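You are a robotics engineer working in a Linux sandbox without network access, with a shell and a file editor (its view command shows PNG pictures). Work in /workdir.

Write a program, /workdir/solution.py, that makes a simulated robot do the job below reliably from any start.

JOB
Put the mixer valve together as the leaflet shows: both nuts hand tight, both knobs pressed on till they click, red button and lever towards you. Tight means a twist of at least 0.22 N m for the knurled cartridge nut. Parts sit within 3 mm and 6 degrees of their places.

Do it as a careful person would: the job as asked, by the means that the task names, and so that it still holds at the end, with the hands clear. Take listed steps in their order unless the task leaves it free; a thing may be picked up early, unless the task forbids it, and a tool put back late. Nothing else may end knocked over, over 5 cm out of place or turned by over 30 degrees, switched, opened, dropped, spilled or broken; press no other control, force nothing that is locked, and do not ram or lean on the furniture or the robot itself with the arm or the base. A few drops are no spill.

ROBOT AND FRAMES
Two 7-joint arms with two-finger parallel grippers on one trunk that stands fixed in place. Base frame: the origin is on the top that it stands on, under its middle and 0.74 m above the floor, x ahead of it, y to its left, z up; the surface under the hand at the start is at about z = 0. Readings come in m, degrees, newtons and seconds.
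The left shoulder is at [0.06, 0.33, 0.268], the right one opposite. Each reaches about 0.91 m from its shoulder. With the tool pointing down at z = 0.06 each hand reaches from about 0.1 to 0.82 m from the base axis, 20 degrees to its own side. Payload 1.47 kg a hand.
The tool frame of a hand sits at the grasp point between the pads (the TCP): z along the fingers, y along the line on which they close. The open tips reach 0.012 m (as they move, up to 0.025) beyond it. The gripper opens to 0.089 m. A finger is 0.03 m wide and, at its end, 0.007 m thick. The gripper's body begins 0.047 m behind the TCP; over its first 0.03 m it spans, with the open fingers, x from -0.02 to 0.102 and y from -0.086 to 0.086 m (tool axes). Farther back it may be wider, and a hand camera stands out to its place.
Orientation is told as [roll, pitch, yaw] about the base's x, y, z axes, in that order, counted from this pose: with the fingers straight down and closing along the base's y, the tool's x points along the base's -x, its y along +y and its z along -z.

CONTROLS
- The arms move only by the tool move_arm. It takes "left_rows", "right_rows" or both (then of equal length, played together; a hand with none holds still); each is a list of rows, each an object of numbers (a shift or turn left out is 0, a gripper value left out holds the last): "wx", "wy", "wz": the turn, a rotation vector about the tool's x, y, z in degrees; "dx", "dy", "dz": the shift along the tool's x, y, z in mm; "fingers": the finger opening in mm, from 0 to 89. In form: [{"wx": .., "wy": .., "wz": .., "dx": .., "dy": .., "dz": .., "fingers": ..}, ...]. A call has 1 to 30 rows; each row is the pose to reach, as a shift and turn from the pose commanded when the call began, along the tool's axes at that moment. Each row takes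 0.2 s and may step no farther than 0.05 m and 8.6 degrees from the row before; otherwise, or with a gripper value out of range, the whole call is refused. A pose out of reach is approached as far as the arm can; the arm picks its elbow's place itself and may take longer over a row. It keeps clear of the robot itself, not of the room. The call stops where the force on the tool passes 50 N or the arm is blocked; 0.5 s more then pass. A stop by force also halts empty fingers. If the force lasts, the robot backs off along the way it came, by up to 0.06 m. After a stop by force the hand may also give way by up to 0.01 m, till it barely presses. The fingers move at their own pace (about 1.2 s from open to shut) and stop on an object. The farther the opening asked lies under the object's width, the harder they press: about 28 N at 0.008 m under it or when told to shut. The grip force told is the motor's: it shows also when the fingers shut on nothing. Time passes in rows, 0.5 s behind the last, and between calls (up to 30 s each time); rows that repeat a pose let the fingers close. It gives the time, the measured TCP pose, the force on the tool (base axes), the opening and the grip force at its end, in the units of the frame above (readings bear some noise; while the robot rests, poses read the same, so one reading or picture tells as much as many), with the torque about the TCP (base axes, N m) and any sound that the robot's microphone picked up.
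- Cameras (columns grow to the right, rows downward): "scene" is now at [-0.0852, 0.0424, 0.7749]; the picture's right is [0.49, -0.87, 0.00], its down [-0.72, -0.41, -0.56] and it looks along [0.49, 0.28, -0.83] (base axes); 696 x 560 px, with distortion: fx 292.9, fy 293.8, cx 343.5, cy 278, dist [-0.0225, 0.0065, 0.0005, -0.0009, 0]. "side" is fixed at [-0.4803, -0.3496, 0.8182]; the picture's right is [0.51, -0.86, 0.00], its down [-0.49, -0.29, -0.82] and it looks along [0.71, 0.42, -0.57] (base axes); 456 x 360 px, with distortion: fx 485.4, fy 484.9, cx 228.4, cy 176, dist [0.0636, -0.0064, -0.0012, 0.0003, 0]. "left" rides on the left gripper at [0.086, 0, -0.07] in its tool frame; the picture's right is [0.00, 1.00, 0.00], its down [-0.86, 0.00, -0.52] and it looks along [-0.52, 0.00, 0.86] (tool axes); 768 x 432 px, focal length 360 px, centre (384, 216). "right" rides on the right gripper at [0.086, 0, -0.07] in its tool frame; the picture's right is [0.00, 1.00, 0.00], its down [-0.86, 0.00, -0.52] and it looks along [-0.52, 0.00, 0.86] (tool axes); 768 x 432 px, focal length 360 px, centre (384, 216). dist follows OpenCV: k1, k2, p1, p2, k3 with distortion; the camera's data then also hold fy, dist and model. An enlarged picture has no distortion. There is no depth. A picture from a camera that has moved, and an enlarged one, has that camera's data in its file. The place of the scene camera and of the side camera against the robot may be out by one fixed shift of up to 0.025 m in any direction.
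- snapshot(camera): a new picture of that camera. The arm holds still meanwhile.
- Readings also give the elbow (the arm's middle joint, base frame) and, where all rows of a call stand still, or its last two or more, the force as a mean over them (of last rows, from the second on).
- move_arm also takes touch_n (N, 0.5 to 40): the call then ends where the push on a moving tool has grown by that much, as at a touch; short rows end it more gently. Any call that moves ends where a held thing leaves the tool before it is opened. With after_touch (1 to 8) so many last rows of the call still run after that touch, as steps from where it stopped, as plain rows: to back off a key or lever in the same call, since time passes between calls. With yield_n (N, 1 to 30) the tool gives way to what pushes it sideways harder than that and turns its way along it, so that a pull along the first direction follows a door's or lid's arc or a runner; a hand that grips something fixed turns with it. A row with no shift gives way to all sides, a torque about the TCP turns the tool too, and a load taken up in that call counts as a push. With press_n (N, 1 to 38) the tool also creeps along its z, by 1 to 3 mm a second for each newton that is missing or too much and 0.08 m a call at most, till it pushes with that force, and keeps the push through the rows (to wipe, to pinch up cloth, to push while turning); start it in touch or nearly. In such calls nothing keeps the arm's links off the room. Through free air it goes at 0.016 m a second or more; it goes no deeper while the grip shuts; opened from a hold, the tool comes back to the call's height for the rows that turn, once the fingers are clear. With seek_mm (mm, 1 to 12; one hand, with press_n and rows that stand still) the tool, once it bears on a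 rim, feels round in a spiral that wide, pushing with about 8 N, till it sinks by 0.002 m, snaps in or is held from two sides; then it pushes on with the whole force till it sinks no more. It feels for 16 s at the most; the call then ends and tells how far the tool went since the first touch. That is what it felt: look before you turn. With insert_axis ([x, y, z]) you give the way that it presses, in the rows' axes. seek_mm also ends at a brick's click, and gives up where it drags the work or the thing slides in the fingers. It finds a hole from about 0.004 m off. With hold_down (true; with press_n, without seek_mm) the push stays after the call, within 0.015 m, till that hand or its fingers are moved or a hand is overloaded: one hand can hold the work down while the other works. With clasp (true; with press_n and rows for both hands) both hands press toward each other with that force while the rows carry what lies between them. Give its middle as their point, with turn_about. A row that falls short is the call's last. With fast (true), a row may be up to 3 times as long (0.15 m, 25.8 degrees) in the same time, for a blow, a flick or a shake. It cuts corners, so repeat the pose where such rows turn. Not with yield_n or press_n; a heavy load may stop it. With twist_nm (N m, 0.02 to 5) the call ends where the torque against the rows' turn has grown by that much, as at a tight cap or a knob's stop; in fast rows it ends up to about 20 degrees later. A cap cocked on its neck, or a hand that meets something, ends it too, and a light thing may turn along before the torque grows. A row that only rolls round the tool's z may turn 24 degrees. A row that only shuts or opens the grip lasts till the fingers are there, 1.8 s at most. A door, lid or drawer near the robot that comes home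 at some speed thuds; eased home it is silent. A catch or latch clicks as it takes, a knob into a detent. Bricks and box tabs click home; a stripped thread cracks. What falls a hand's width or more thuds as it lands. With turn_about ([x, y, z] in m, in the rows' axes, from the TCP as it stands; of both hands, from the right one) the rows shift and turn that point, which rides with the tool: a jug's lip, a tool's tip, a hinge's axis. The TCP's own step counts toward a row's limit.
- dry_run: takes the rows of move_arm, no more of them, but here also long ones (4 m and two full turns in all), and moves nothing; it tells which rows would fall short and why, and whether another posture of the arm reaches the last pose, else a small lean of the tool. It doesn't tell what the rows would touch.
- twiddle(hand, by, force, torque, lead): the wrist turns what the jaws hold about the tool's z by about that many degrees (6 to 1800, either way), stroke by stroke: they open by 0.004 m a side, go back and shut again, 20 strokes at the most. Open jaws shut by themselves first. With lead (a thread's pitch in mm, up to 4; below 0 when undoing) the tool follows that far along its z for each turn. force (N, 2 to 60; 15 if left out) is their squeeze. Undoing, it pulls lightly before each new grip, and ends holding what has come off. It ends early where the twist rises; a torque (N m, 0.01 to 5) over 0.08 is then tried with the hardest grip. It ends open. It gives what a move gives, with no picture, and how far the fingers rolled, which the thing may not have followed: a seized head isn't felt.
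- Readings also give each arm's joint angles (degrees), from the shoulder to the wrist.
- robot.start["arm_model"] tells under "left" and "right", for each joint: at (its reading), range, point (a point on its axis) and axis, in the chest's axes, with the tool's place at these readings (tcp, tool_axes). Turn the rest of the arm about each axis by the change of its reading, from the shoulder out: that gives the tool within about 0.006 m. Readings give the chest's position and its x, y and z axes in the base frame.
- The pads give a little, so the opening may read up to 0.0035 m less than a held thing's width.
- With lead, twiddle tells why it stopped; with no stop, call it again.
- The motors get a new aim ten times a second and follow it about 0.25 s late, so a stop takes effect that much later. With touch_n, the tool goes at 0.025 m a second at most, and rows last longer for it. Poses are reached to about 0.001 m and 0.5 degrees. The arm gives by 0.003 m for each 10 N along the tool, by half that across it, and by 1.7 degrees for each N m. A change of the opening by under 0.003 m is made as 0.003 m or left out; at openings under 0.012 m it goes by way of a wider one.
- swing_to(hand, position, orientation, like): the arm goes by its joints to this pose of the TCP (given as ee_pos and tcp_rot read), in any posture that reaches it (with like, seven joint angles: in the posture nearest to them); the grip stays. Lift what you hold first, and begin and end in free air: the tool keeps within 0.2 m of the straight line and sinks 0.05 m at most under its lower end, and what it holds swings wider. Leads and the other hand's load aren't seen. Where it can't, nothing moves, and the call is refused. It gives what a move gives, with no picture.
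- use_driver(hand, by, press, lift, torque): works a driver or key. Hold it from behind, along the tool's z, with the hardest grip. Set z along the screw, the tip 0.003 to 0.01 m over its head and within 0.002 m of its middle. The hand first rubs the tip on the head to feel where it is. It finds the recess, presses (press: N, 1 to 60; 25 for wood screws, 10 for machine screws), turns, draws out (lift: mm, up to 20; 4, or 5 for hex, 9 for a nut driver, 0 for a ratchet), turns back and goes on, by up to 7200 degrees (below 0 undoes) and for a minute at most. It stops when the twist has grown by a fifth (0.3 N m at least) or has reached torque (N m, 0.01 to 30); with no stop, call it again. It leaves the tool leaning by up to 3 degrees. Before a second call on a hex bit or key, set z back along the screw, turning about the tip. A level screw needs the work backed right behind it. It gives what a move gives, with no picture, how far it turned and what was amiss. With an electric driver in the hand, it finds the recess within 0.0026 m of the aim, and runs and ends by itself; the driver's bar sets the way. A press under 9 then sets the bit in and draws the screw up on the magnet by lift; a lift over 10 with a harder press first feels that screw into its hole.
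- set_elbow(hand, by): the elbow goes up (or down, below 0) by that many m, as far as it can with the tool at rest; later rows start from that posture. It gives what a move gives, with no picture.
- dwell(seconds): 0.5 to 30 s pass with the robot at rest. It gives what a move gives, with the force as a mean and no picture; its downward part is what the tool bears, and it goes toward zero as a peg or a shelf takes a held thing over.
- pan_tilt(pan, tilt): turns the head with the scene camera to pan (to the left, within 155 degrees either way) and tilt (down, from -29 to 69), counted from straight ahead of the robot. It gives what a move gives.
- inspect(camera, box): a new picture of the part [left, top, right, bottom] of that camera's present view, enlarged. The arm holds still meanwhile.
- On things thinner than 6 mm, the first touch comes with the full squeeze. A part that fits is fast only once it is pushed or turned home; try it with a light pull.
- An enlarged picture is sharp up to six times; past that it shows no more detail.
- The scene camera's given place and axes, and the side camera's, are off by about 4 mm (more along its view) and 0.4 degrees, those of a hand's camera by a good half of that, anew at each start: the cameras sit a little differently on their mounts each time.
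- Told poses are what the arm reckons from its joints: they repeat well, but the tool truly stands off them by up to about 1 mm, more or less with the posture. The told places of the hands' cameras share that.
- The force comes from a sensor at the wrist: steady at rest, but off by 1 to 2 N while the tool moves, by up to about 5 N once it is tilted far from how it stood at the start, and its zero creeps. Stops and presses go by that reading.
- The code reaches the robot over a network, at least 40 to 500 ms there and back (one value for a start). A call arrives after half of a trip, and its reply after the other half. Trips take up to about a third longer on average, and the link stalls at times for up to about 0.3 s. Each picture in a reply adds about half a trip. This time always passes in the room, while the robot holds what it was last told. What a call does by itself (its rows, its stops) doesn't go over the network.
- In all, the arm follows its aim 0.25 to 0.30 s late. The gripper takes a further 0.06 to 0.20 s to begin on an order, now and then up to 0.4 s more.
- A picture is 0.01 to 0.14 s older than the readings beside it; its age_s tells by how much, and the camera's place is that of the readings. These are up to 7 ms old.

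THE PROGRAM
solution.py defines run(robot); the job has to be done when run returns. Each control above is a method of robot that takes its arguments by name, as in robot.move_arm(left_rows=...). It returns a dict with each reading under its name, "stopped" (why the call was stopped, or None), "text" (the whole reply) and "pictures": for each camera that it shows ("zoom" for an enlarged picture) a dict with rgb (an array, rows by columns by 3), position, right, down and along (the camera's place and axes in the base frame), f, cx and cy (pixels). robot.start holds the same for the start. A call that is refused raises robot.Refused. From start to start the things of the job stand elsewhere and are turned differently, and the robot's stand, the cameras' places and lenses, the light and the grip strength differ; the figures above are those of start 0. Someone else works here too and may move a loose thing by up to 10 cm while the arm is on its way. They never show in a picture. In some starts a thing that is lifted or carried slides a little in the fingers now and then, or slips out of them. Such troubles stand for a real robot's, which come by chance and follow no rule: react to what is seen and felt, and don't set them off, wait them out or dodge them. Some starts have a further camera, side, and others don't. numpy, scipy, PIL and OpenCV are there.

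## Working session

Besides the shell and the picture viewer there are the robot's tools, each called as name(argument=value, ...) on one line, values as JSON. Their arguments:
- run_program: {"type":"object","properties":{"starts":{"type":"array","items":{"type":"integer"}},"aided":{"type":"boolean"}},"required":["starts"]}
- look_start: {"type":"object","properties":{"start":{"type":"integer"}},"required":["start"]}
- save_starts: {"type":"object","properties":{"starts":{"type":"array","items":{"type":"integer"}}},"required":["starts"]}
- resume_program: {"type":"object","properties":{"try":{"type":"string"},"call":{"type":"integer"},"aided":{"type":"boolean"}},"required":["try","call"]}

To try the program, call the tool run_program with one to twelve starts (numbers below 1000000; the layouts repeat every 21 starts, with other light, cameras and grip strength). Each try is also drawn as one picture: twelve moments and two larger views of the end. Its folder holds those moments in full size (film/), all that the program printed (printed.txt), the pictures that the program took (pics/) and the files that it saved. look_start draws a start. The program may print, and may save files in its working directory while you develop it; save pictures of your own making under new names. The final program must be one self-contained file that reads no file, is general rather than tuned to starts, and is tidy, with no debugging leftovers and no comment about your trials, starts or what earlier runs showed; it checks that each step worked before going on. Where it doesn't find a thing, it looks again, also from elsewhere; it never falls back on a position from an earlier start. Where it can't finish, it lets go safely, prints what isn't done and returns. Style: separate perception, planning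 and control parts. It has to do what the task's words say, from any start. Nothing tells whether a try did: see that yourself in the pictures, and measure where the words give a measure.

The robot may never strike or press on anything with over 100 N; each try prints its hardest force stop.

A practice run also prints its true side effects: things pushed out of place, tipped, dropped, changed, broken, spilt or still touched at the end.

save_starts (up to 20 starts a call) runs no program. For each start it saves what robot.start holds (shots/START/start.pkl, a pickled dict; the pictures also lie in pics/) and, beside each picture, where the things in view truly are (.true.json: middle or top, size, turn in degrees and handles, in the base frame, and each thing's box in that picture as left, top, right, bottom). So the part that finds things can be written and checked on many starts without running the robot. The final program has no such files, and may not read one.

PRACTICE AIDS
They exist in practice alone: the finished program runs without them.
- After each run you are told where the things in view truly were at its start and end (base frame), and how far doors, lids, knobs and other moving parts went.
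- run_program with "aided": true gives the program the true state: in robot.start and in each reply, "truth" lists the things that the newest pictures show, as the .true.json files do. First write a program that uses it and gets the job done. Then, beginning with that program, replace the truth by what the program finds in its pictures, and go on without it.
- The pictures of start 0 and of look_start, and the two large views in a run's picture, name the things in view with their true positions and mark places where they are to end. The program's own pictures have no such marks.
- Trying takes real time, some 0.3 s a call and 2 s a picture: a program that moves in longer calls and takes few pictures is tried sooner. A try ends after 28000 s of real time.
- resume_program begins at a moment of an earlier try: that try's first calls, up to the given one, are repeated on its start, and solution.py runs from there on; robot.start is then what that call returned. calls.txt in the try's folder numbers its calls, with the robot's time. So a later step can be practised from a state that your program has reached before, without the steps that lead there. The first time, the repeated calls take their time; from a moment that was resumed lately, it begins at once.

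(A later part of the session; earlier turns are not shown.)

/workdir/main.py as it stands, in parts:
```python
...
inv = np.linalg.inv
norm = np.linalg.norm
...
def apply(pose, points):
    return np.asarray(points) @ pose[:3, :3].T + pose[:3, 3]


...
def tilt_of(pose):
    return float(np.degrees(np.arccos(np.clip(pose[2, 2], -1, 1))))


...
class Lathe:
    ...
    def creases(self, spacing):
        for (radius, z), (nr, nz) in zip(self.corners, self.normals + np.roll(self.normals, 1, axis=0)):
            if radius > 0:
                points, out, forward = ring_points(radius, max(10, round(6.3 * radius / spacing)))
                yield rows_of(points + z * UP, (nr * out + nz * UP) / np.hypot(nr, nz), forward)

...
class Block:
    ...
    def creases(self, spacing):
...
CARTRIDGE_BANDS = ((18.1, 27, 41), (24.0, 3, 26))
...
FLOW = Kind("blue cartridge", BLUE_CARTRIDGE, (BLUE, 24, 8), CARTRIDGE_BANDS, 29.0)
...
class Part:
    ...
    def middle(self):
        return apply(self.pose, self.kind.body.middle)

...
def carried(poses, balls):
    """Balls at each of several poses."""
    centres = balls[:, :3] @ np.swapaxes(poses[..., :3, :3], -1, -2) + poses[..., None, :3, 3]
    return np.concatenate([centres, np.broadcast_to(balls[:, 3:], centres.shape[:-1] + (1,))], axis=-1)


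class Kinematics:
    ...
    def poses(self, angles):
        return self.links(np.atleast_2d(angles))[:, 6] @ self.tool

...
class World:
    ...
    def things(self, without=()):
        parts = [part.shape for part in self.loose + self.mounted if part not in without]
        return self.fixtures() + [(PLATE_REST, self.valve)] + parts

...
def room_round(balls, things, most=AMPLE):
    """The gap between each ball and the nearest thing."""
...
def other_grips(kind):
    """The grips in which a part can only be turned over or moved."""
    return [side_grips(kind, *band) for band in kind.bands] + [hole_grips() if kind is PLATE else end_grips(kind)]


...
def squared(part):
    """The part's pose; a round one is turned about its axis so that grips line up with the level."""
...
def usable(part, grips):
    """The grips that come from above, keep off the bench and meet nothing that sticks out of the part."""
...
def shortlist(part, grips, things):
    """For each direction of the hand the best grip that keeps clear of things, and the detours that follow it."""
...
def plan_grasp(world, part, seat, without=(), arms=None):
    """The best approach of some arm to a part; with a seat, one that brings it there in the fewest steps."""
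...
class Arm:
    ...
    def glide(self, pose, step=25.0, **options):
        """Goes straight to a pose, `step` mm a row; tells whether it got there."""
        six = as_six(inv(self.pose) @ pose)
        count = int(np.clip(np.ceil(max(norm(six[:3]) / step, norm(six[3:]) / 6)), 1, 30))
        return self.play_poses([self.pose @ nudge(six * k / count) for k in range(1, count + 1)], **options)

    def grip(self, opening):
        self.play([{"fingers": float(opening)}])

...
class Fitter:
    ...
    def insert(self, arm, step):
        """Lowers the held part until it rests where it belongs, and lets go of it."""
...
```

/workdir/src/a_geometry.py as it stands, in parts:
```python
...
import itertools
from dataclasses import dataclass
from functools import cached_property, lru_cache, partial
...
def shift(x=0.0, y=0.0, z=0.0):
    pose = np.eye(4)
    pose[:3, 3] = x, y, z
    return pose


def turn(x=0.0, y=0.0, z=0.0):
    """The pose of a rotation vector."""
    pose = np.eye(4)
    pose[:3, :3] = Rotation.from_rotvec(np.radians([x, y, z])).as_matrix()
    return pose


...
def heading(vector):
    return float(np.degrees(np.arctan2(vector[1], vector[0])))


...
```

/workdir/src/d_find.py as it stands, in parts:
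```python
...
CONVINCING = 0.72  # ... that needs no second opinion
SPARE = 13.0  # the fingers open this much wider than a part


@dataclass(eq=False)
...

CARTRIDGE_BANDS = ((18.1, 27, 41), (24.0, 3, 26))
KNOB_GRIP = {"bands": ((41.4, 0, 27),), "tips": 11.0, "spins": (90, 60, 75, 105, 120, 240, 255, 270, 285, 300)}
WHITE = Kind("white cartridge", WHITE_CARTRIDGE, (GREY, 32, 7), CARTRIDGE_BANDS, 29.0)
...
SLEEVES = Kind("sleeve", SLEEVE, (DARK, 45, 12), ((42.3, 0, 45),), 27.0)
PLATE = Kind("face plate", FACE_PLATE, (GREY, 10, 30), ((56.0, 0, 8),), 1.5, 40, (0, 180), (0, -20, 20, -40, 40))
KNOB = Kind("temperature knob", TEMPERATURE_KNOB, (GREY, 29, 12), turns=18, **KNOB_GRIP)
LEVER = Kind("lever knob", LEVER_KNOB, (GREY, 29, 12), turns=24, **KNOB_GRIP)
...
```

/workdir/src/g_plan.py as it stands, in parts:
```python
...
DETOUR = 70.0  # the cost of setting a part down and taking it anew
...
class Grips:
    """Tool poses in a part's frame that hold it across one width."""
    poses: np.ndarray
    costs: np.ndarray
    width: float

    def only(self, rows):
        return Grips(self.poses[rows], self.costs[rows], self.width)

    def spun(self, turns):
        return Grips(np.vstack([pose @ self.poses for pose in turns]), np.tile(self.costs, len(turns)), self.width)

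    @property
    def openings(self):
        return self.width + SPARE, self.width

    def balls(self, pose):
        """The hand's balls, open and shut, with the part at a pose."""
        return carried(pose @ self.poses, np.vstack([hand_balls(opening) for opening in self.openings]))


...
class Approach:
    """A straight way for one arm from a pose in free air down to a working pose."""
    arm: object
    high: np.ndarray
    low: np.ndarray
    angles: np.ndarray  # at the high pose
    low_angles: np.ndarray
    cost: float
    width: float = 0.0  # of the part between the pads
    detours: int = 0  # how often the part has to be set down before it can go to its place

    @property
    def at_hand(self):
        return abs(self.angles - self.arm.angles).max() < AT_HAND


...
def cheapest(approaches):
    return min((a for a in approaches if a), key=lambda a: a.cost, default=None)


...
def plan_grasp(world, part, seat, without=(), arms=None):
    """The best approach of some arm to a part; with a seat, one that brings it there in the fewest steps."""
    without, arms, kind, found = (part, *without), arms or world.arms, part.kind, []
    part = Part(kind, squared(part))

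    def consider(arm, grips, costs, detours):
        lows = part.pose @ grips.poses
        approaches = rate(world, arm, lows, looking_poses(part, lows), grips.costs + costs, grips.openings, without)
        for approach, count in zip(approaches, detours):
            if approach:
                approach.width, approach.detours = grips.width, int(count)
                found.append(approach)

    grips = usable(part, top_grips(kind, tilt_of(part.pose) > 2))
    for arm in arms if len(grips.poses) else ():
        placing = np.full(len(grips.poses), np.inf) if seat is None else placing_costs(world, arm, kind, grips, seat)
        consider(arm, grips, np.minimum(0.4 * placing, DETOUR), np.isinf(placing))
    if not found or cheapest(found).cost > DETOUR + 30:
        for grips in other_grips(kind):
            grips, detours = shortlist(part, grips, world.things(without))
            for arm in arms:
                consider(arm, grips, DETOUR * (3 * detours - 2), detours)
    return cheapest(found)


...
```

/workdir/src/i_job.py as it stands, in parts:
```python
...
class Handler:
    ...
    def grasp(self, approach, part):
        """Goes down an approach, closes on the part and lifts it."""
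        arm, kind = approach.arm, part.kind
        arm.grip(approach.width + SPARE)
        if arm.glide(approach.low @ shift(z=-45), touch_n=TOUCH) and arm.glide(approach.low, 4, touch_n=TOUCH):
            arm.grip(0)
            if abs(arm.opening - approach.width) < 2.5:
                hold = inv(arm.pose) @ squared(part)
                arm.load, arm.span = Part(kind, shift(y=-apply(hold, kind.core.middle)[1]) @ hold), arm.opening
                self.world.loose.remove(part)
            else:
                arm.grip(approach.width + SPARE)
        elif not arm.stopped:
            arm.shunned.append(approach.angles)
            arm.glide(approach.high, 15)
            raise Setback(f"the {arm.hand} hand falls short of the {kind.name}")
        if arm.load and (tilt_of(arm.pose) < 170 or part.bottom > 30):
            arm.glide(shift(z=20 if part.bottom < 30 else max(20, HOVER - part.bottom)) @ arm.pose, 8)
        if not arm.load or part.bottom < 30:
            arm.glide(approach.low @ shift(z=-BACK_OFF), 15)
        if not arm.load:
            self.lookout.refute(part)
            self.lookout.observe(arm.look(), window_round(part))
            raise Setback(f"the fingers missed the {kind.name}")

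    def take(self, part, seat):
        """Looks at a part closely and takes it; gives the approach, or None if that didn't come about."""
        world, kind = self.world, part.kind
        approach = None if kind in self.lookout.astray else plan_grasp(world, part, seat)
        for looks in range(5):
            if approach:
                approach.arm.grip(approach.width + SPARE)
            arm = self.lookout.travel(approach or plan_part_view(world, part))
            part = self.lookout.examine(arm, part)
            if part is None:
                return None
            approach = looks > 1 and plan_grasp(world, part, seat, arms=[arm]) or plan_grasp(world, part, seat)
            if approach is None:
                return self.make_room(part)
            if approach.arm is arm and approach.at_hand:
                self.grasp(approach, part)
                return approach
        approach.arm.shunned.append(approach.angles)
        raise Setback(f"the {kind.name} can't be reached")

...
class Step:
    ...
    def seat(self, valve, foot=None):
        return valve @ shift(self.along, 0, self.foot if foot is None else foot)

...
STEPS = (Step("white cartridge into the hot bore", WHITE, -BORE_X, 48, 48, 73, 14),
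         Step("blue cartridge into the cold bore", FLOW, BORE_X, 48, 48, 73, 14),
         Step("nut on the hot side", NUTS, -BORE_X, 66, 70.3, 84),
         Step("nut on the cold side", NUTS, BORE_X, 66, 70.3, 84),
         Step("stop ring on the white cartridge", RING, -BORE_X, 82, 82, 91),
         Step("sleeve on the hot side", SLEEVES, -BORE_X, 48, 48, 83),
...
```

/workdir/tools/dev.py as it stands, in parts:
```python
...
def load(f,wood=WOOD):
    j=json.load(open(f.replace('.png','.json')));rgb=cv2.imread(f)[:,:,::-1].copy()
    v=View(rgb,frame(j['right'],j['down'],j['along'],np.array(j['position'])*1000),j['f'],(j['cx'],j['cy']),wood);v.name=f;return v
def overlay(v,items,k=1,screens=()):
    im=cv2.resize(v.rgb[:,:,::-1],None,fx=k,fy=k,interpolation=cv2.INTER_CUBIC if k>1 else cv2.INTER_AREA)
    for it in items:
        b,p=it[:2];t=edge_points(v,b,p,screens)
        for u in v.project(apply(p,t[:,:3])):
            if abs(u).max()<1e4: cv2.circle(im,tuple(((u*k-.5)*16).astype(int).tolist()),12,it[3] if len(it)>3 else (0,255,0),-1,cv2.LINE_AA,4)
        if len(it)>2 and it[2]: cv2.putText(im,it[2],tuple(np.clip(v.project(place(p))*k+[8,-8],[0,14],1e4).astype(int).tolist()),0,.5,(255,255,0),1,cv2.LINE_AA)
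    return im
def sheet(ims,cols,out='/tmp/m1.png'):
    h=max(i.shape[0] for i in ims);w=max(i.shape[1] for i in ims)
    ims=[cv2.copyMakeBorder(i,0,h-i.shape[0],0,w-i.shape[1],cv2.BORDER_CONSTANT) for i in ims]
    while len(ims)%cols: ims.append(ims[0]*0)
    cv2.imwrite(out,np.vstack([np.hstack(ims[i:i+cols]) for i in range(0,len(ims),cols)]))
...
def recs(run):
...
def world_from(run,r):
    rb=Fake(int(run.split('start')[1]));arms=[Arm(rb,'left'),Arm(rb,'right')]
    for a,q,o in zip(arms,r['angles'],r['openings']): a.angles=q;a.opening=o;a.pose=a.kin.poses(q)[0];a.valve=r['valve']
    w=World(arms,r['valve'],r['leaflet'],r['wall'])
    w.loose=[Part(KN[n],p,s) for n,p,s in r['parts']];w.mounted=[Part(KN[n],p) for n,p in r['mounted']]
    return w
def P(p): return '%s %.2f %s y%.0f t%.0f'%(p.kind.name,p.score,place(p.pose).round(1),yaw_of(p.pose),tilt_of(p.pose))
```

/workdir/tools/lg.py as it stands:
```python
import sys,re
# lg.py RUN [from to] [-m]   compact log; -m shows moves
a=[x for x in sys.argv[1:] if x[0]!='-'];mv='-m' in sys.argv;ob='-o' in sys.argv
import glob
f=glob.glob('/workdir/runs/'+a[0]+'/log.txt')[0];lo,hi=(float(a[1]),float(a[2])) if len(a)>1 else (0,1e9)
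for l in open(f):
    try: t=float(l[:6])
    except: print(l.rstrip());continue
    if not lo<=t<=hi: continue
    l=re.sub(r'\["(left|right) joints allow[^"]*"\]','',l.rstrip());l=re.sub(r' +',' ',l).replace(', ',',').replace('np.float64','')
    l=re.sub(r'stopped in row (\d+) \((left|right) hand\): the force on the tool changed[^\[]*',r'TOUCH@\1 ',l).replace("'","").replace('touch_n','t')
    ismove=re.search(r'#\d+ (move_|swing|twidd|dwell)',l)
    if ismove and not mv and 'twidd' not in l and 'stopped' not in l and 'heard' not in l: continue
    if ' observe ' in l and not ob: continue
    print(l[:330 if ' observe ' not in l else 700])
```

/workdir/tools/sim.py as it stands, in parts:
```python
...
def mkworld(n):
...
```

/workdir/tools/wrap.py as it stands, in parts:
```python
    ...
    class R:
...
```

```bash
cd /workdir; cat /tmp/p5.py; cat tools/dev.py | head -70; sed -n 1,400p src/b_shapes.py | grep -n -A22 "^VALVE\b\|^VALVE_TOP\|^PLATE_REST\|^def hand_balls\|^def finger_reach" | head -120
```

```text
import sys;sys.path.insert(0,'/workdir/tools')
from dev import *
import sim
for n in (14,3,16,11):
    run='025_start%d'%n;R=recs(run)
    i=[i for i,r in enumerate(R) if r['tag']=='refind' and r['kind']=='face plate' and r['score']>.6][-1]
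    r=[x for x in R[:i] if x['tag']=='observe'][-1];W=world_from(run,r)
    p=Part(PLATE,R[i]['pose']);W.loose=[x for x in W.loose if x.kind is not PLATE]+[p]
    print(n,P(p),as_six(inv(W.valve)@p.pose),sim.chain(W,p,W.valve@shift(z=68)))
R=recs('025_start0')
for r in R:
    if r['tag']=='refind' and r['kind']=='sleeve' and r['score']>.5 and r['view'] is not None and r['n']>170: print(r['n'],place(r['pose']).round(),round(r['score'],2),round(rated(r['view'],SLEEVES,r['pose'],()).score,2),end=' | ')
import sys,json,glob,pickle,time,os
sys.path.insert(0,'/workdir')
src=''.join(open(f).read()+'\n' for f in sorted(glob.glob('/workdir/src/[a-z]_*.py'))).rstrip()+'\n'
if not os.path.exists('/workdir/main.py') or open('/workdir/main.py').read()!=src: open('/workdir/main.py','w').write(src)
import main as M
from main import *
sys.modules['mainmod']=M
np.set_printoptions(precision=2,suppress=True,linewidth=220)
WOOD=np.array([.27,.42,4.95])
def load(f,wood=WOOD):
    j=json.load(open(f.replace('.png','.json')));rgb=cv2.imread(f)[:,:,::-1].copy()
    v=View(rgb,frame(j['right'],j['down'],j['along'],np.array(j['position'])*1000),j['f'],(j['cx'],j['cy']),wood);v.name=f;return v
def overlay(v,items,k=1,screens=()):
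    im=cv2.resize(v.rgb[:,:,::-1],None,fx=k,fy=k,interpolation=cv2.INTER_CUBIC if k>1 else cv2.INTER_AREA)
    for it in items:
        b,p=it[:2];t=edge_points(v,b,p,screens)
        for u in v.project(apply(p,t[:,:3])):
            if abs(u).max()<1e4: cv2.circle(im,tuple(((u*k-.5)*16).astype(int).tolist()),12,it[3] if len(it)>3 else (0,255,0),-1,cv2.LINE_AA,4)
        if len(it)>2 and it[2]: cv2.putText(im,it[2],tuple(np.clip(v.project(place(p))*k+[8,-8],[0,14],1e4).astype(int).tolist()),0,.5,(255,255,0),1,cv2.LINE_AA)
    return im
def sheet(ims,cols,out='/tmp/m1.png'):
    h=max(i.shape[0] for i in ims);w=max(i.shape[1] for i in ims)
    ims=[cv2.copyMakeBorder(i,0,h-i.shape[0],0,w-i.shape[1],cv2.BORDER_CONSTANT) for i in ims]
    while len(ims)%cols: ims.append(ims[0]*0)
    cv2.imwrite(out,np.vstack([np.hstack(ims[i:i+cols]) for i in range(0,len(ims),cols)]))
def truth(n):
    T={}
    for f in glob.glob(f'/workdir/shots/{n%21}/pics/*.true.json'):
        for t in json.load(open(f))['things']: T[(t['name'],tuple(t['centre']))]=t
    return list(T.values())
def recs(run):
    run='/workdir/runs/'+run
    rec=pickle.load(open(run+'/rec.pkl','rb'))
    J=[(f,json.load(open(f))) for f in sorted(glob.glob(run+'/pics/*.json')) if '.true' not in f]
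    for r in rec:
        r['view']=None
        if r.get('told') is None: continue
        c=[f for f,j in J if norm(np.array(j['position'])*1000-place(r['told']))<1e-6 and (('zoom' in f)==(r['tag'] not in('observe','far','near'))) and ('f' not in r or abs(j['f']-r['f'])<1e-6)]
        if c: r['file']=c[0].replace('.json','.png');r['view']=load(r['file'],r['wood']).posed(r['camera'])
    return rec
KN={k.name:k for k in KINDS}
class Fake:
    Refused=Exception
    def __init__(s,n): s.start=pickle.load(open(f'/workdir/shots/{n%21 if n%21<20 else 0}/start.pkl','rb'))
def world_from(run,r):
    rb=Fake(int(run.split('start')[1]));arms=[Arm(rb,'left'),Arm(rb,'right')]
    for a,q,o in zip(arms,r['angles'],r['openings']): a.angles=q;a.opening=o;a.pose=a.kin.poses(q)[0];a.valve=r['valve']
    w=World(arms,r['valve'],r['leaflet'],r['wall'])
    w.loose=[Part(KN[n],p,s) for n,p,s in r['parts']];w.mounted=[Part(KN[n],p) for n,p in r['mounted']]
    return w
def P(p): return '%s %.2f %s y%.0f t%.0f'%(p.kind.name,p.score,place(p.pose).round(1),yaw_of(p.pose),tilt_of(p.pose))
232:VALVE_TOP = Body(*[Lathe(*BOSS, pose=shift(x)) for x in (-BORE_X, BORE_X)],
233-                 *[Lathe(*POST, pose=shift(x)) for x in (-75, 0, 75)])
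234:VALVE = Body(Block((-134, -55, 0), (134, 55, 16)), Block((-81, -22, 16), (81, 22, 48), BRASS),
235-             Block((-12, 22, 21), (12, 40, 45)), *VALVE_TOP.pieces,
236-             *[rod(4, 16, 23, ANY, shift(x, y)) for x in (-68, 68) for y in (-34, 34)],
237-             *[rod(radius, near, far, paint, shift(z=33) @ turn(y=90 * side))
238-               for side, cap in ((-1, RED), (1, BLUE))
239-               for radius, near, far, paint in ((11.5, 81, 95, ANY), (7.5, 95, 118, ANY), (8.3, 118, 132, cap))],
240-             spacing=2.0)
241:PLATE_REST = Body(Block((-73, -160, 0), (-55, -104, 12)), Block((75, -160, 0), (93, -104, 12)),
242-                  Block((-55, -142, 0), (75, -122, 12)))
243-
244-SHEET = shift(y=-96) @ turn(x=60.5)
245-LEAFLET = Body(Block((-210, 0, -2), (210, 304, 0), GREY, ANY, pose=SHEET), spacing=8.0)
246-EASEL = Body(Block((-216, -6, -60), (216, 310, 6), pose=SHEET), Block((-216, -20, 0), (216, 105, 130)))
247-WALL = Body(Block((-1500, -20, -100), (1500, 300, 1500)))
248-ARM_FOOT = Body(rod(64, 0, 18, ANY), rod(49, 0, 170, ANY), Block((-115, -30, 0), (-40, 30, 80)))
249-STAND = Body(rod(51, 0, 46, ANY), rod(39, 46, 90, ANY), Block((-106, -28, 83), (75, 28, 108)),
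250-             rod(37, 83, 108, ANY, shift(-72)))
251-POLE = Body(rod(22, 0, 680, ANY))
252-POLE_POSE = shift(-12, 0, 105) @ turn(y=-10)
253-
254-# The robot keeps its hands out of these, round the stand, the arm's own foot and the other arm's.
255-STAND_GUARD = Body(rod(57, 0, 52, ANY))
256-OWN_GUARD = Body(rod(88, 0, 75, ANY), rod(74, 0, 170, ANY))
257-OTHER_GUARD = Body(rod(88, 0, 75, ANY), rod(77, 0, 325, ANY))
258-
259-
260-@lru_cache(maxsize=None)
261-def fingers_body(opening):
262-    """The two fingers in the tool frame."""
263-    tip, pad = finger_reach(opening), opening / 2
```

```bash
cd /workdir; for s in 7 10 15; do echo == $s; cat runs/027_start$s/printed.txt | cut -c1-200 | head -12; python3 tools/lg.py 027_start$s | grep "TRUE blue\|mount error" | cut -c1-170 | uniq -f2 | tail -4; done
```

```text
== 7
s 134 down  181 down OK white 199; 278 fit Slipped('the blue cartridge slipped from the fingers')
ss 332 down 365 fit Slipped('the blue cartridge slipped from the fingers')
ss436 fit Setback("the blue cartridge can't be reached")
ss467 fit Setback("the blue cartridge can't be reached")
ssss528 fit Setback("the blue cartridge can't be reached")
ss571 fit Setback("the blue cartridge can't be reached")
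s588 fit Setback("the blue cartridge can't be reached")
ss619 fit Setback("the blue cartridge can't be reached")
 645 down 651 set_down Slipped('the face plate slipped from the fingers')
sss708 fit Setback("the blue cartridge can't be reached")
ss755 fit Setback("the blue cartridge can't be reached")
755 carry_out GiveUp(Setback("the blue cartridge can't be reached"))
 301.8 #153 TRUE blue cartridge [([0.37,0.439,0.012],90,135.0)]
 352.1 #177 TRUE blue cartridge [([0.274,-0.089,0.031],0,-154.0)]
 379.4 #189 TRUE blue cartridge [([0.265,-0.087,0.031],0,-161.0)]
 429.5 #212 TRUE blue cartridge [([0.374,0.219,0.012],90,147.0)]
== 10
ss 126 down  171 down OK white 162; sss291 fit Setback("the blue cartridge can't be reached")
s348 fit Setback('the fingers missed the blue cartridge')
354 fit Setback("the blue cartridge can't be reached")
ss394 fit Setback("the blue cartridge can't be reached")
sss443 fit Setback("the blue cartridge can't be reached")
ss472 fit Setback("the blue cartridge can't be reached")
s 512 down s537 fit Setback("the blue cartridge can't be reached")
ss595 fit Setback('the fingers missed the blue cartridge')
s646 fit Setback('the fingers missed the blue cartridge')
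649 fit Setback("the blue cartridge can't be reached")
s659 fit GiveUp('too long')

 17.6 #17 mount error [ 0.11 -1.58 1.54 0.1 0.04 0.03] valve [ 395.77 141.62 -0. -0. -0. -135.1 ] [0.75,0.75,0.72]
 31.1 #25 mount error [-2.72 -0.34 -5.33 0.11 0.01 0.03] valve [ 396. 141.34 -0. -0. -0. -135.02] [0.78,0.74,0.74]
 234.4 #125 TRUE blue cartridge [([0.461,0.328,0.031],0,102.0)]
 290.7 #152 TRUE blue cartridge [([0.406,0.037,0.012],90,154.0)]
== 15
s 100 down  136 down OK white 134; 200 fit Slipped('the blue cartridge slipped from the fingers')
s 237 down sss321 fit Setback("the blue cartridge can't be reached")
s346 fit Setback("the blue cartridge can't be reached")
ss370 fit Setback("the blue cartridge can't be reached")
ssss426 fit Setback("the blue cartridge can't be reached")
ss451 fit Setback("the blue cartridge can't be reached")
s 477 down ss517 fit Setback("the blue cartridge can't be reached")
s540 fit Setback("the blue cartridge can't be reached")
sss576 fit Setback("the blue cartridge can't be reached")
ss598 fit Setback("the blue cartridge can't be reached")
s619 fit Setback("the blue cartridge can't be reached")
619 carry_out GiveUp(Setback("the blue cartridge can't be reached"))
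 189.2 #122 TRUE blue cartridge [([0.313,0.345,0.031],0,71.0)]
 208.9 #134 TRUE blue cartridge [([0.42,0.399,0.012],90,-140.0)]
 255.7 #159 TRUE blue cartridge [([0.42,0.418,0.031],0,136.0)]
 321.3 #191 TRUE blue cartridge [([0.022,0.054,0.012],90,69.0)]
```

```bash
cd /workdir; cat > /tmp/q1.py <<'EOF'
import sys;sys.path.insert(0,'/workdir/tools')
from dev import *
import sim
ims=[]
for n,tgt in ((7,(374,219)),(10,(406,37)),(15,(22,54))):
    run='027_start%d'%n;R=recs(run)
    I=[i for i,r in enumerate(R) if r['tag']=='refind' and r['kind']=='blue cartridge' and r['score']>.6 and norm(Part(FLOW,r['pose']).middle[:2]-tgt)<10]
    i=I[0]
    r=[x for x in R[:i] if x['tag']=='observe'][-1];W=world_from(run,r)
    p=Part(FLOW,R[i]['pose']);W.loose=[x for x in W.loose if x.kind is not FLOW]+[p]
    print(n,P(p),'mid in valve',apply(inv(W.valve),p.middle),'axis',(inv(W.valve)@p.pose)[:3,2],[round(R[k]['score'],2) for k in I])
    q=Part(FLOW,squared(p))
    for g in other_grips(FLOW):
        u=usable(q,g);s,d=shortlist(q,g,W.things([p]));print('  ',g.width,len(g.poses),len(u.poses),len(s.poses))
    ims.append(overlay(r['view'],[p.shape],.75))
    pickle.dump((r,p.pose),open('/tmp/unr%d.pkl'%n,'wb'))
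sheet(ims,3)
EOF
python3 /tmp/q1.py; sed -n 260,267p src/b_shapes.py; grep -n -A24 "^def hand_balls" src/*.py | cut -d- -f3-; grep -n -A5 "^def finger_reach" src/*.py| cut -d- -f3-; grep -n -B1 -A8 "^def cartridge" src/b_shapes.py
```

```text
7 blue cartridge 0.00 [389.2 244.5  12. ] y57 t90 mid in valve [-37.44 -71.16  11.96] axis [ 0.98  0.22 -0.  ] [np.float64(0.85), np.float64(0.85), np.float64(0.85), np.float64(0.8), np.float64(0.86), np.float64(0.85), np.float64(0.76), np.float64(0.76), np.float64(0.82), np.float64(0.82), np.float64(0.75), np.float64(0.74), np.float64(0.75), np.float64(0.75), np.float64(0.86), np.float64(0.86), np.float64(0.79), np.float64(0.79), np.float64(0.76), np.float64(0.76)]
   18.1 73584 99 0
   24.0 92784 1070 2
   62.5 288 44 0
10 blue cartridge 0.00 [419.5  64.7  12. ] y-118 t90 mid in valve [67.07 81.01 12.02] axis [0.94 0.33 0.  ] [np.float64(0.8), np.float64(0.8), np.float64(0.85), np.float64(0.84), np.float64(0.83), np.float64(0.84), np.float64(0.85), np.float64(0.88), np.float64(0.8), np.float64(0.81), np.float64(0.83), np.float64(0.83), np.float64(0.86), np.float64(0.85), np.float64(0.83), np.float64(0.83)]
   18.1 73584 99 0
   24.0 92784 1082 0
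   62.5 288 44 0
15 blue cartridge 0.00 [-5.5 64.9 12. ] y-18 t90 mid in valve [ 325.54 -202.57   12.02] axis [-0.4   0.92  0.  ] [np.float64(0.83), np.float64(0.83), np.float64(0.84), np.float64(0.84), np.float64(0.9), np.float64(0.9), np.float64(0.82), np.float64(0.82), np.float64(0.82), np.float64(0.82), np.float64(0.84), np.float64(0.84), np.float64(0.84), np.float64(0.84), np.float64(0.81), np.float64(0.75), np.float64(0.82), np.float64(0.82), np.float64(0.84), np.float64(0.84)]
   18.1 73584 106 0
   24.0 92784 1086 0
   62.5 288 44 1
@lru_cache(maxsize=None)
def fingers_body(opening):
    """The two fingers in the tool frame."""
    tip, pad = finger_reach(opening), opening / 2
    sizes = ((15.5, pad, pad + 9, tip - 16, tip + 0.5), (15.5, pad, pad + 14, tip - 42, tip - 16),
             (18, pad - 2, pad + 36, -60, tip - 38))
    return Body(*[Block((-x, inner, back), (x, outer, front), pose=turn(z=side))
                  for side in (0, 180) for x, inner, outer, back, front in sizes])
src/e_kin.py:20:def hand_balls(opening):
    """Balls that fill the gripper, in the tool frame: centre and radius."""
    tip, pad = finger_reach(opening), opening / 2
    balls = [(0, 0, -132, 45), (0, 18, -98, 40), (0, -18, -98, 40), (0, 25, -70, 24), (0, -25, -70, 24),
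             (0, 0, -70, 24), (-50, 0, -100, 32), (86, 0, -72, 26), (55, 0, -92, 16)]
    for side in (-1, 1):
        balls += [(x, side * (pad + 3.5), tip - back, 3.5) for x in (-11.5, 0, 11.5) for back in (3.5, 11)]
        balls += [(x, side * (pad + 6), tip - back, 6.5) for x in (-9, 9) for back in (21, 32)]
        balls += [(x, side * (pad + 12), tip - 46, 12) for x in (-5, 5)]
        balls += [(0, side * (pad + 22), tip - 64, 19), (0, side * (pad + 22), tip - 88, 20)]
    return np.array(balls, float)


def part_balls(part):
    """A row of balls round a part."""
    body = part.kind.body
    half = (body.high - body.low) / 2
    count = int(np.ceil(half.max() / np.median(half)))
    way = np.eye(3)[half.argmax()] * half.max()
    centres = apply(part.pose, np.linspace(body.middle - way, body.middle + way, 2 * count + 1)[1::2])
    return np.c_[centres, np.full(count, 1.2 * np.median(half))]


def carried(poses, balls):
    """Balls at each of several poses."""
src/a_geometry.py:107:def finger_reach(opening):
    """How far the finger tips stand beyond the TCP; they swing on 55 mm links."""
    return float(np.sqrt(55.0 ** 2 - (opening / 2 - 9) ** 2) - 30)

203-
204:def cartridge_body(paint, *band):
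205-    return Body(Lathe((0, 0, paint), (10.9, 0, ANY), (12, 3.2, ANY), (12, 4.8, paint), *band,
206-                      (12, 20.4, ANY), (12, 21.9, paint), (11.9, 26.4, paint), (9, 26.4, paint),
207-                      (9, 41, paint), (8.1, 42.6, paint), (0, 42.6, ANY)),
208-                Lathe((0, 42, ANY), (3.95, 42, BRASS), (3.95, 60.8, BRASS), (3, 62.5, BRASS), (0, 62.5, ANY)))
209-
210-
211-WHITE_CARTRIDGE = cartridge_body(GREY, (12, 8.0, ANY), (12, 17.0, ANY))
212-BLUE_CARTRIDGE = cartridge_body(BLUE)
```

View /tmp/m1.png

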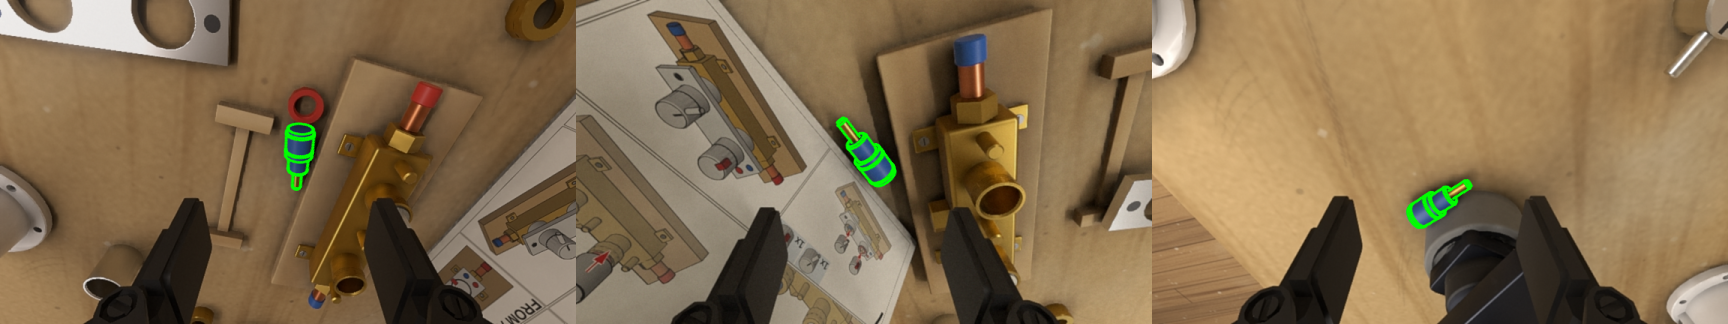

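```bash
cd /workdir; cat tools/sim.py; cat > /tmp/q2.py <<'EOF'
import sys;sys.path.insert(0,'/workdir/tools')
from dev import *
import sim
def case(n):
    r,pose=pickle.load(open('/tmp/unr%d.pkl'%n,'rb'));W=world_from('027_start%d'%n,r)
    p=Part(FLOW,pose);W.loose=[x for x in W.loose if x.kind is not FLOW]+[p];return W,p
def show(a): return a and (a.arm.hand,round(a.cost),a.width,a.detours,round(180-tilt_of(a.low)))
for bands,spare in ((CARTRIDGE_BANDS,13),(CARTRIDGE_BANDS,7),(CARTRIDGE_BANDS+((7.9,44,61),),13),(CARTRIDGE_BANDS+((7.9,44,61),),7)):
    FLOW.bands=bands;M.SPARE=spare;other_grips.cache_clear()
    for n in (7,10,15):
        W,p=case(n);nb=sorted(W.loose,key=lambda o:norm(o.middle-p.middle))[1]
        print(len(bands),spare,n,show(plan_grasp(W,p,None)),'| w/o',nb.kind.name,show(plan_grasp(W,p,None,[nb])),show(plan_grasp(W,nb,None)))
EOF
python3 /tmp/q2.py
```

```text
"""offline planning chain"""
import sys;sys.path.insert(0,'/workdir/tools')
from dev import *
VS=pickle.load(open('/workdir/valves.pkl','rb'))
NAMES={'white':WHITE,'blue':FLOW,'nut':NUTS,'ring':RING,'sleeve':SLEEVES,'plate':PLATE,'temperature':KNOB,'lever':LEVER}
def mkworld(n):
    rb=Fake(n);V={0:shift(395.3,140.9)@turn(z=-135),2:shift(395.3,140.9)@turn(z=-135)}.get(n,VS[n][0])
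    V=shift(*place(V))@turn(z=45*round(yaw_of(V)/45))
    T=truth(n);L=[t for t in T if t['name']=='leaflet'][0]
    W=World([Arm(rb,'left'),Arm(rb,'right')],V,shift(L['centre'][0]*1000,L['centre'][1]*1000)@turn(z=L['yaw']),V@shift(y=400))
    for a in W.arms: a.valve=V
    for t in T:
        for k,kind in NAMES.items():
            if k in t['name']:
                R=turn(z=t['yaw']);c=np.array(t['centre'])*1000-apply(R,kind.body.middle)
                W.loose.append(Part(kind,shift(c[0],c[1],t['foot_top_z'][0]*1000 if t['tilt']==0 else 12)@R))
    return W
def go(W,g):
    t=time.time();r=plan_travel(W,g);dt=time.time()-t
    if r: o=W.other(g.arm);o.angles=r[0][-1];o.pose=o.kin.poses(o.angles)[0]
    g.arm.angles=g.angles;g.arm.pose=g.high
    return ('NOROUTE' if r is None else '')+('(route %.0fs)'%dt if dt>3 else '')
def chain(W,p,seat,trace=None):
    s='';kind=p.kind
    for n in range(5):
        t=time.time();g=plan_grasp(W,p,seat);dt=time.time()-t
        if not g: return s+' NO GRASP',99
        a=g.arm;a.opening=g.width+SPARE
        s+=' [t%.0f %s r%.0f c%.0f w%.0f lean%.0f q3 %.0f q5 %.0f q6 %.0f %.1fs]'%(tilt_of(p.pose),a.hand[0],norm(place(g.low)[:2]-a.kin.base[:2]),g.cost,g.width,180-tilt_of(g.low),*g.low_angles[[2,4,5]],dt)+go(W,g)
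        if trace is not None: trace.append((p,g))
        W.loose=[x for x in W.loose if x is not p];a.load=Part(kind,inv(g.low)@squared(p));a.span=a.opening=g.width
        pl=plan_placing(W,a,kind,a.load.pose,seat) if (not g.detours) else plan_set_down(W,a,[])
        if not pl: a.load=None;return s+' NOPLACE',99
        s+=go(W,pl);hold=a.load.pose;a.load=None
        if (not g.detours): return s,n
        p=settled(Part(kind,pl.low@hold));W.loose.append(p);s+=' ->lean%.0f'%(180-tilt_of(pl.low))
        if trace is not None: trace.append((p,pl))
    return s+' LOOP',99
if __name__=='__main__':
  for n in map(int,sys.argv[1:]):
    W=mkworld(n)
    for st in STEPS:
        c=[p for p in W.loose if p.kind is st.kind]
        if not c: continue
        s,k=chain(W,c[0],st.seat(W.valve));W.loose=[x for x in W.loose if x is not c[0]];W.mounted.append(Part(st.kind,st.seat(W.valve)))
        if k or 'NO' in s or '(' in s or float(s.split(' c')[1].split()[0])>85: print(n,st.kind.name,s,flush=True)
2 13 7 ('left', 386, 24.0, 2, 18) | w/o stop ring ('right', 364, np.float64(62.5), 2, 15) None
2 13 10 None | w/o cartridge nut None ('right', 93, 35.0, 1, 0)
2 13 15 None | w/o lever knob None ('right', 92, 41.4, 1, 0)
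2 7 7 ('left', 373, 24.0, 2, 25) | w/o stop ring ('left', 373, 24.0, 2, 25) ('left', 162, 29.6, 1, 10)
2 7 10 ('right', 361, 18.1, 2, 15) | w/o cartridge nut ('right', 361, 18.1, 2, 15) ('right', 93, 35.0, 1, 0)
2 7 15 None | w/o lever knob None ('right', 92, 41.4, 1, 0)
3 13 7 ('left', 386, 24.0, 2, 18) | w/o stop ring ('right', 364, np.float64(62.5), 2, 15) None
3 13 10 ('left', 167, 7.9, 1, 42) | w/o cartridge nut ('left', 167, 7.9, 1, 42) ('right', 93, 35.0, 1, 0)
3 13 15 None | w/o lever knob None ('right', 92, 41.4, 1, 0)
3 7 7 ('left', 373, 24.0, 2, 25) | w/o stop ring ('left', 373, 24.0, 2, 25) ('left', 162, 29.6, 1, 10)
3 7 10 ('left', 161, 7.9, 1, 42) | w/o cartridge nut ('left', 161, 7.9, 1, 42) ('right', 93, 35.0, 1, 0)
3 7 15 None | w/o lever knob None ('right', 92, 41.4, 1, 0)
```

```bash
cd /workdir; python3 tools/lg.py 027_start7 425 470 | grep -v " fallen " | cut -c1-170 | head -24; echo; python3 tools/lg.py 027_start10 325 349 -m | grep -v " fallen " | cut -c1-200 | tail -14
```

```text
 429.5 #212 refind blue cartridge 0.85 [389.2,244.5,12.0] y57.2 t90.1 was blue cartridge 0.80 [389.4,244.4,12.0] y57.0 t90.1
 429.5 #212 refind blue cartridge 0.10 [370.2,245.7,59.6] y162.9 t159.6 was blue cartridge 0.67 [364.1,244.1,59.6] y169.2 t159.6
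 429.5 #212 TRUE blue cartridge [([0.374,0.219,0.012],90,147.0)]
 429.5 #212 plan_grasp 0.4s (left,386.31,detours 2,[376.7,236.9,35.7],lean 18,[16,-4,0,162,54,17,21])
 436.1 #216 refind blue cartridge 0.85 [389.7,244.2,12.1] y57.0 t90.2 was blue cartridge 0.81 [389.9,243.9,12.0] y56.8 t90.2
 436.1 #216 refind blue cartridge 0.85 [389.7,244.2,12.0] y57.2 t90.1 was blue cartridge 0.85 [389.2,244.5,12.0] y57.2 t90.1
 436.1 #216 TRUE blue cartridge [([0.374,0.219,0.012],90,147.0)]
 436.1 #216 plan_grasp 0.4s None
 436.1 #216 plan_grasp 0.4s (right,361.11,detours 2,[362.1,224.7,24.4],lean 15,[66,47,0,82,-18,54,-70])
 436.1 #216 plan_grasp 0.4s None
 436.1 #216 plan_grasp 0.3s None
 436.1 #216 plan_grasp 0.3s None
 436.1 #216 EXC in fit Setback("the blue cartridge cant be reached")
 436.1 #216 plan_search 0.1s (left,-0.68,detours 0,[465.6,221.2,260.0],lean 0,[15,-11,0,123,0,68,-45])
 443.7 #218 plan_search 0.1s (left,-0.4,detours 0,[659.8,330.0,240.0],lean 0,[0,25,0,81,0,73,135])
 454.0 #220 plan_part_view 0.2s (right,24.42,detours 0,[364.8,226.0,153.4],lean 0,[61,36,0,79,0,65,-119])
 458.4 #223 refind blue cartridge 0.80 [389.2,243.7,12.4] y56.0 t91.1 was blue cartridge 0.57 [390.4,243.6,10.5] y56.1 t91.1
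 458.4 #223 refind blue cartridge 0.10 [404.0,222.0,55.3] y-8.3 t149.3 was blue cartridge 0.58 [400.7,225.3,55.3] y2.2 t149.3
 458.4 #223 TRUE blue cartridge [([0.374,0.219,0.012],90,147.0)]
 458.4 #223 plan_grasp 0.4s (right,387.3,detours 2,[376.6,235.5,35.8],lean 17,[65,59,0,58,-14,74,14])
 467.0 #227 refind blue cartridge 0.86 [390.3,244.7,12.1] y57.2 t90.3 was blue cartridge 0.72 [390.5,244.6,12.0] y56.9 t90.3
 467.0 #227 refind blue cartridge 0.85 [390.4,244.8,12.4] y55.7 t91.1 was blue cartridge 0.80 [389.2,243.7,12.4] y56.0 t91.1
 467.0 #227 TRUE blue cartridge [([0.374,0.219,0.012],90,147.0)]
 467.0 #227 plan_grasp 0.3s None

 325.4 #168 swing l -> [447.9,98.3,170.2] [0.0,0.0,-89.7] q [23,0,8,126,0,53,121] dq 8 F [0.0,0.5,-0.1] Mz 0.02 w 69.6
 325.4 #170 refind blue cartridge 0.81 [422.2,83.7,61.8] y112.5 t153.0 was blue cartridge 0.80 [421.6,83.9,61.9] y119.5 t153.0
 325.4 #170 refind blue cartridge 0.06 [467.7,82.1,65.6] y6.9 t131.9 was blue cartridge 0.88 [469.4,85.4,65.8] y-1.9 t131.9
 325.4 #170 TRUE blue cartridge [([0.406,0.037,0.012],90,154.0)]
 325.4 #170 plan_grasp 4.8s (left,293.54,detours 2,[423.5,82.7,69.2],lean 8,[33,13,0,127,4,46,138])
 335.7 #171 move_ l (1,{fingers: 37.0}) -> [447.8,96.6,170.3] [0.0,0.0,-89.9] q [23,1,8,126,0,53,121] F [-0.1,0.2,-0.2] Mz 0.02 w 36.7
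 339.0 #172 move_ l (4,{dx: -15.2,dy: -18.4,dz: 56.5,wx: 7.3,wy: 2.8,wz: -17.0}) {t: 4.0} -> [429.3,81.0,112.9] [-6.6,4.0,-73.0] q [24,10,9,124,1,54,140] F [0.0,0.3,-0.1] Mz 0.02 w 36.7
 342.2 #173 move_ l (12,{dx: 0.3,dz: 44.1,wx: 0.2,wy: -0.2,wz: 0.1}) {t: 4.0} -> [423.6,82.4,69.8] [-6.8,3.6,-73.1] q [25,14,9,128,1,46,139] F [0.1,0.4,-0.3] Mz 0.03 w 36.7
 343.8 #174 move_ l (1,{fingers: 0.0}) -> [423.6,82.4,69.8] [-6.7,3.6,-73.1] q [25,14,9,128,1,46,139] F [0.0,0.4,-0.4] Mz 0.03 w 0.0
 345.6 #175 move_ l (1,{fingers: 37.0}) -> [423.6,82.4,69.8] [-6.7,3.6,-73.1] q [25,14,9,128,1,46,139] F [-0.2,0.3,-0.3] Mz 0.03 w 36.7
 347.6 #176 move_ l (6,{dy: 0.1,dz: -89.4,wx: 0.1,wy: 0.2,wz: -0.1}) -> [436.0,80.8,158.5] [-6.7,3.5,-73.0] q [24,6,8,120,2,61,138] F [0.0,0.3,0.1] Mz 0.03 w 36.7
 347.6 #177 EXC in fit Setback(the fingers missed the blue cartridge)
 347.6 #177 plan_part_view 0.2s (left,5.69,detours 0,[406.7,56.1,137.2],lean 0,[38,2,0,131,0,47,128])
```

```bash
cd /workdir; cat /tmp/r3.py; ls /tmp/*.pkl | head -20
```

```text
import sys;sys.path.insert(0,'/workdir/tools')
from sim import *
from drops import cached,vw,KEY
part=int(sys.argv[1]);sel=[int(x) for x in sys.argv[2:]]
F=pickle.load(open('/tmp/fits%d.pkl'%part,'rb')) if os.path.exists('/tmp/fits%d.pkl'%part) else {}
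for i,d in enumerate(cached()):
    if i%2!=part or (sel and i not in sel): continue
    k=d['kind'];v=vw(d['near']);c=d['c'];W=world_from(d['run'],d['near'])
    if i not in F:
        spot=c*[1,1,0]
        b=find_fallen(v,k,spot+[5,-4,0],18,W.screens()) if k is not PLATE else find_fallen_plate(v,spot+[8,-6,0],36)
        F[i]=(b.pose,b.score);pickle.dump(F,open('/tmp/fits%d.pkl'%part,'wb'))
    p=Part(k,*F[i]);W.loose=[x for x in W.loose if not overlap(x,p)]+[p]
    st=[s for s in STEPS if s.kind is k][0]
    s,n=chain(W,p,st.seat(W.valve))
    import re
    if not sel: s=re.sub(r' q3 0| q5 \S+ q6 \S+| \S+s(?=\])| r\d+','',s)
    if n or k is PLATE: print(i,KEY[k.name],'e%.0f'%norm(p.middle-c),'' if k is not PLATE else '%.2f t%d'%(p.score,d['t']['tilt']),s,flush=True)
/tmp/D.pkl
/tmp/drops.pkl
/tmp/e1_far0.pkl
/tmp/e1_far1.pkl
/tmp/e2_0.pkl
/tmp/e2_1.pkl
/tmp/fits0.pkl
/tmp/fits1.pkl
/tmp/par.pkl
/tmp/unr10.pkl
/tmp/unr15.pkl
/tmp/unr7.pkl
```

```bash
cd /workdir; cp -r src /tmp/src_bak_027; head -22 src/a_geometry.py; cat > /tmp/e.py <<'EOF'
import sys;sys.path.insert(0,'/tmp');from ed import sub
sub('g_plan.py','''    width: float

    def only(self, rows):
        return Grips(self.poses[rows], self.costs[rows], self.width)

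    def spun(self, turns):
        return Grips(np.vstack([pose @ self.poses for pose in turns]), np.tile(self.costs, len(turns)), self.width)

    @property
    def openings(self):
        return self.width + SPARE, self.width
''','''    width: float
    spare: float = SPARE

    def only(self, rows):
        return Grips(self.poses[rows], self.costs[rows], self.width, self.spare)

    def spun(self, turns):
        return Grips(np.vstack([pose @ self.poses for pose in turns]), np.tile(self.costs, len(turns)), self.width)

    @property
    def openings(self):
        return self.width + self.spare, self.width
''')
sub('g_plan.py','''    width: float = 0.0  # of the part between the pads
''','''    width: float = 0.0  # of the part between the pads
    opening: float = 0.0  # of the fingers on the way to it
''')
sub('g_plan.py','''                approach.width, approach.detours = grips.width, int(count)
''','''                (approach.opening, approach.width), approach.detours = grips.openings, int(count)
''')
sub('g_plan.py','''    if not found or cheapest(found).cost > DETOUR + 30:
        for grips in other_grips(kind):
            grips, detours = shortlist(part, grips, world.things(without))
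            for arm in arms:
                consider(arm, grips, DETOUR * (3 * detours - 2), detours)
    return cheapest(found)
''','''    for spare, good_enough in ((SPARE, DETOUR + 30), (LEAST_SPARE, np.inf)):
        if not found or cheapest(found).cost > good_enough:
            for grips in other_grips(kind):
                grips, detours = shortlist(part, replace(grips, spare=spare), world.things(without))
                for arm in arms:
                    consider(arm, grips, DETOUR * (3 * detours - 2), detours)
    return cheapest(found)
''')
sub('d_find.py','''SPARE = 13.0  # the fingers open this much wider than a part
''','''SPARE = 13.0  # the fingers open this much wider than a part
LEAST_SPARE = 6.0  # ... where it is hemmed in
''')
sub('d_find.py','CARTRIDGE_BANDS = ((18.1, 27, 41), (24.0, 3, 26))','CARTRIDGE_BANDS = ((18.1, 27, 41), (24.0, 3, 26), (7.9, 44, 61))')
sub('i_job.py','''        arm.grip(approach.width + SPARE)
        if arm.glide(approach.low @ shift(z=-45)''','''        arm.grip(approach.opening)
        if arm.glide(approach.low @ shift(z=-45)''')
sub('i_job.py','''            else:
                arm.grip(approach.width + SPARE)
''','''            else:
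                arm.grip(approach.opening)
''')
sub('i_job.py','approach.arm.grip(approach.width + SPARE)','approach.arm.grip(approach.opening)')
sub('a_geometry.py','from dataclasses import dataclass','from dataclasses import dataclass, replace')
EOF
python3 /tmp/e.py
cat > /tmp/q3.py <<'EOF'
import sys;sys.path.insert(0,'/workdir/tools')
from sim import *
def sample(seed):
    rng=np.random.default_rng(seed)
    while 1:
        W=mkworld(int(rng.integers(20)));k=int(rng.integers(10));st=STEPS[k];kind=st.kind
        for s in STEPS[:k+1]:
            c=[p for p in W.loose if p.kind is s.kind][:1];W.loose=[x for x in W.loose if x not in c]
        W.mounted=[Part(s.kind,s.seat(W.valve)) for s in STEPS[:k]]
        if kind is PLATE: tilt=rng.choice([0,180])
        else: tilt=90 if kind in(WHITE,FLOW) else rng.choice([0,90,90,180]) if kind in (SLEEVES,KNOB,LEVER) else rng.choice([0,180,0,180,90])
        R=turn(z=rng.uniform(0,360))@turn(y=tilt)@turn(z=rng.uniform(90,270))
        p=Part(kind,R);xy=apply(W.valve,[rng.uniform(-200,200),rng.uniform(-190,120),0])
        pose=shift(xy[0],xy[1],-p.bottom)@R
        pts=np.c_[kind.body.creases[::3,:3],np.zeros(len(kind.body.creases[::3]))]
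        th=W.things()
        gap=lambda pose:room_round(carried(pose[None],pts)[0],th).min()
        if gap(pose)<1: continue
        a=np.radians(heading(R[:3,2])+90*rng.choice([-1,1])) if tilt==90 else rng.uniform(0,6.28)
        d=np.array([np.cos(a),np.sin(a),0]);went=0
        while went<(450 if tilt==90 else 40):
            g=gap(pose)
            if g<.6: break
            pose=shift(*d*(g-.3))@pose;went+=g-.3
        else: continue
        p=Part(kind,pose,.8);W.loose.append(p)
        gaps=[room_round(carried(pose[None],pts)[0],[t]).min() for t in th];b=th[int(np.argmin(gaps))][0]
        name=[n for n,v in vars(M).items() if v is b][0]
        return W,p,st,name
def show(a): return a and (a.arm.hand[0],round(a.cost),float(a.width),round(a.opening-a.width),a.detours,round(180-tilt_of(a.low)))
if __name__=='__main__':
  for seed in range(int(sys.argv[1]),int(sys.argv[2])):
    W,p,st,name=sample(seed)
    a=plan_grasp(W,p,st.seat(W.valve));mr=None
    if not a:
        mr=[o.kind.name for o in sorted(W.loose,key=lambda o:norm(o.middle-p.middle))[1:4] if plan_grasp(W,p,None,[o]) and plan_grasp(W,o,None)]
    print(seed,p.kind.name,'t%.0f'%tilt_of(p.pose),name,apply(inv(W.valve),p.middle)[:2].round(),show(a),mr,flush=True)
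EOF
python3 -c "import sys;sys.path.insert(0,'tools');import dev"
(timeout 560 python3 /tmp/q3.py 0 100 > /tmp/q3a.txt &  timeout 560 python3 /tmp/q3.py 100 200 > /tmp/q3b.txt; wait); cat /tmp/q3[ab].txt | wc -l; echo tight; cat /tmp/q3[ab].txt | grep -c ", 6, ., "; echo spindle;  cat /tmp/q3[ab].txt | grep -c " 7.9,"; cat /tmp/q3[ab].txt | grep "None \["
```

```text
"""Assembles the mixer valve in the leaflet's order, with two arms and their cameras.

Lengths are in mm, angles in degrees, poses are 4 x 4 matrices in the base frame.
The valve's own frame has its origin on the bench under its middle, x from the red to the
blue pipe end and y to the back. A part's frame has its origin in the middle of its foot.
"""
import itertools
from dataclasses import dataclass
from functools import cached_property, lru_cache, partial

import cv2
import numpy as np
from scipy.optimize import least_squares
from scipy.sparse.csgraph import dijkstra
from scipy.spatial.distance import cdist
from scipy.spatial.transform import Rotation

cv2.setNumThreads(1)

# =============================================================================
# Geometry
# =============================================================================
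200
tight
2
spindle
23
32 stop ring t180 SLEEVE [65. 79.] None ['sleeve']
33 stop ring t180 VALVE [ 43. -70.] None []
54 cartridge nut t180 VALVE [-152.  -45.] None ['sleeve']
71 temperature knob t90 WALL [-354.  352.] None []
74 lever knob t90 ARM_FOOT [ 172. -334.] None []
104 blue cartridge t90 ARM_FOOT [533.  35.] None []
122 sleeve t90 ARM_FOOT [ 176. -327.] None []
140 stop ring t0 SLEEVE [-3. 77.] None ['sleeve']
150 stop ring t180 VALVE [ 42. -70.] None []
158 blue cartridge t90 LEVER_KNOB [239. -60.] None ['lever knob']
181 lever knob t90 ARM_FOOT [437.  94.] None []
196 temperature knob t90 ARM_FOOT [ -85. -254.] None []
```

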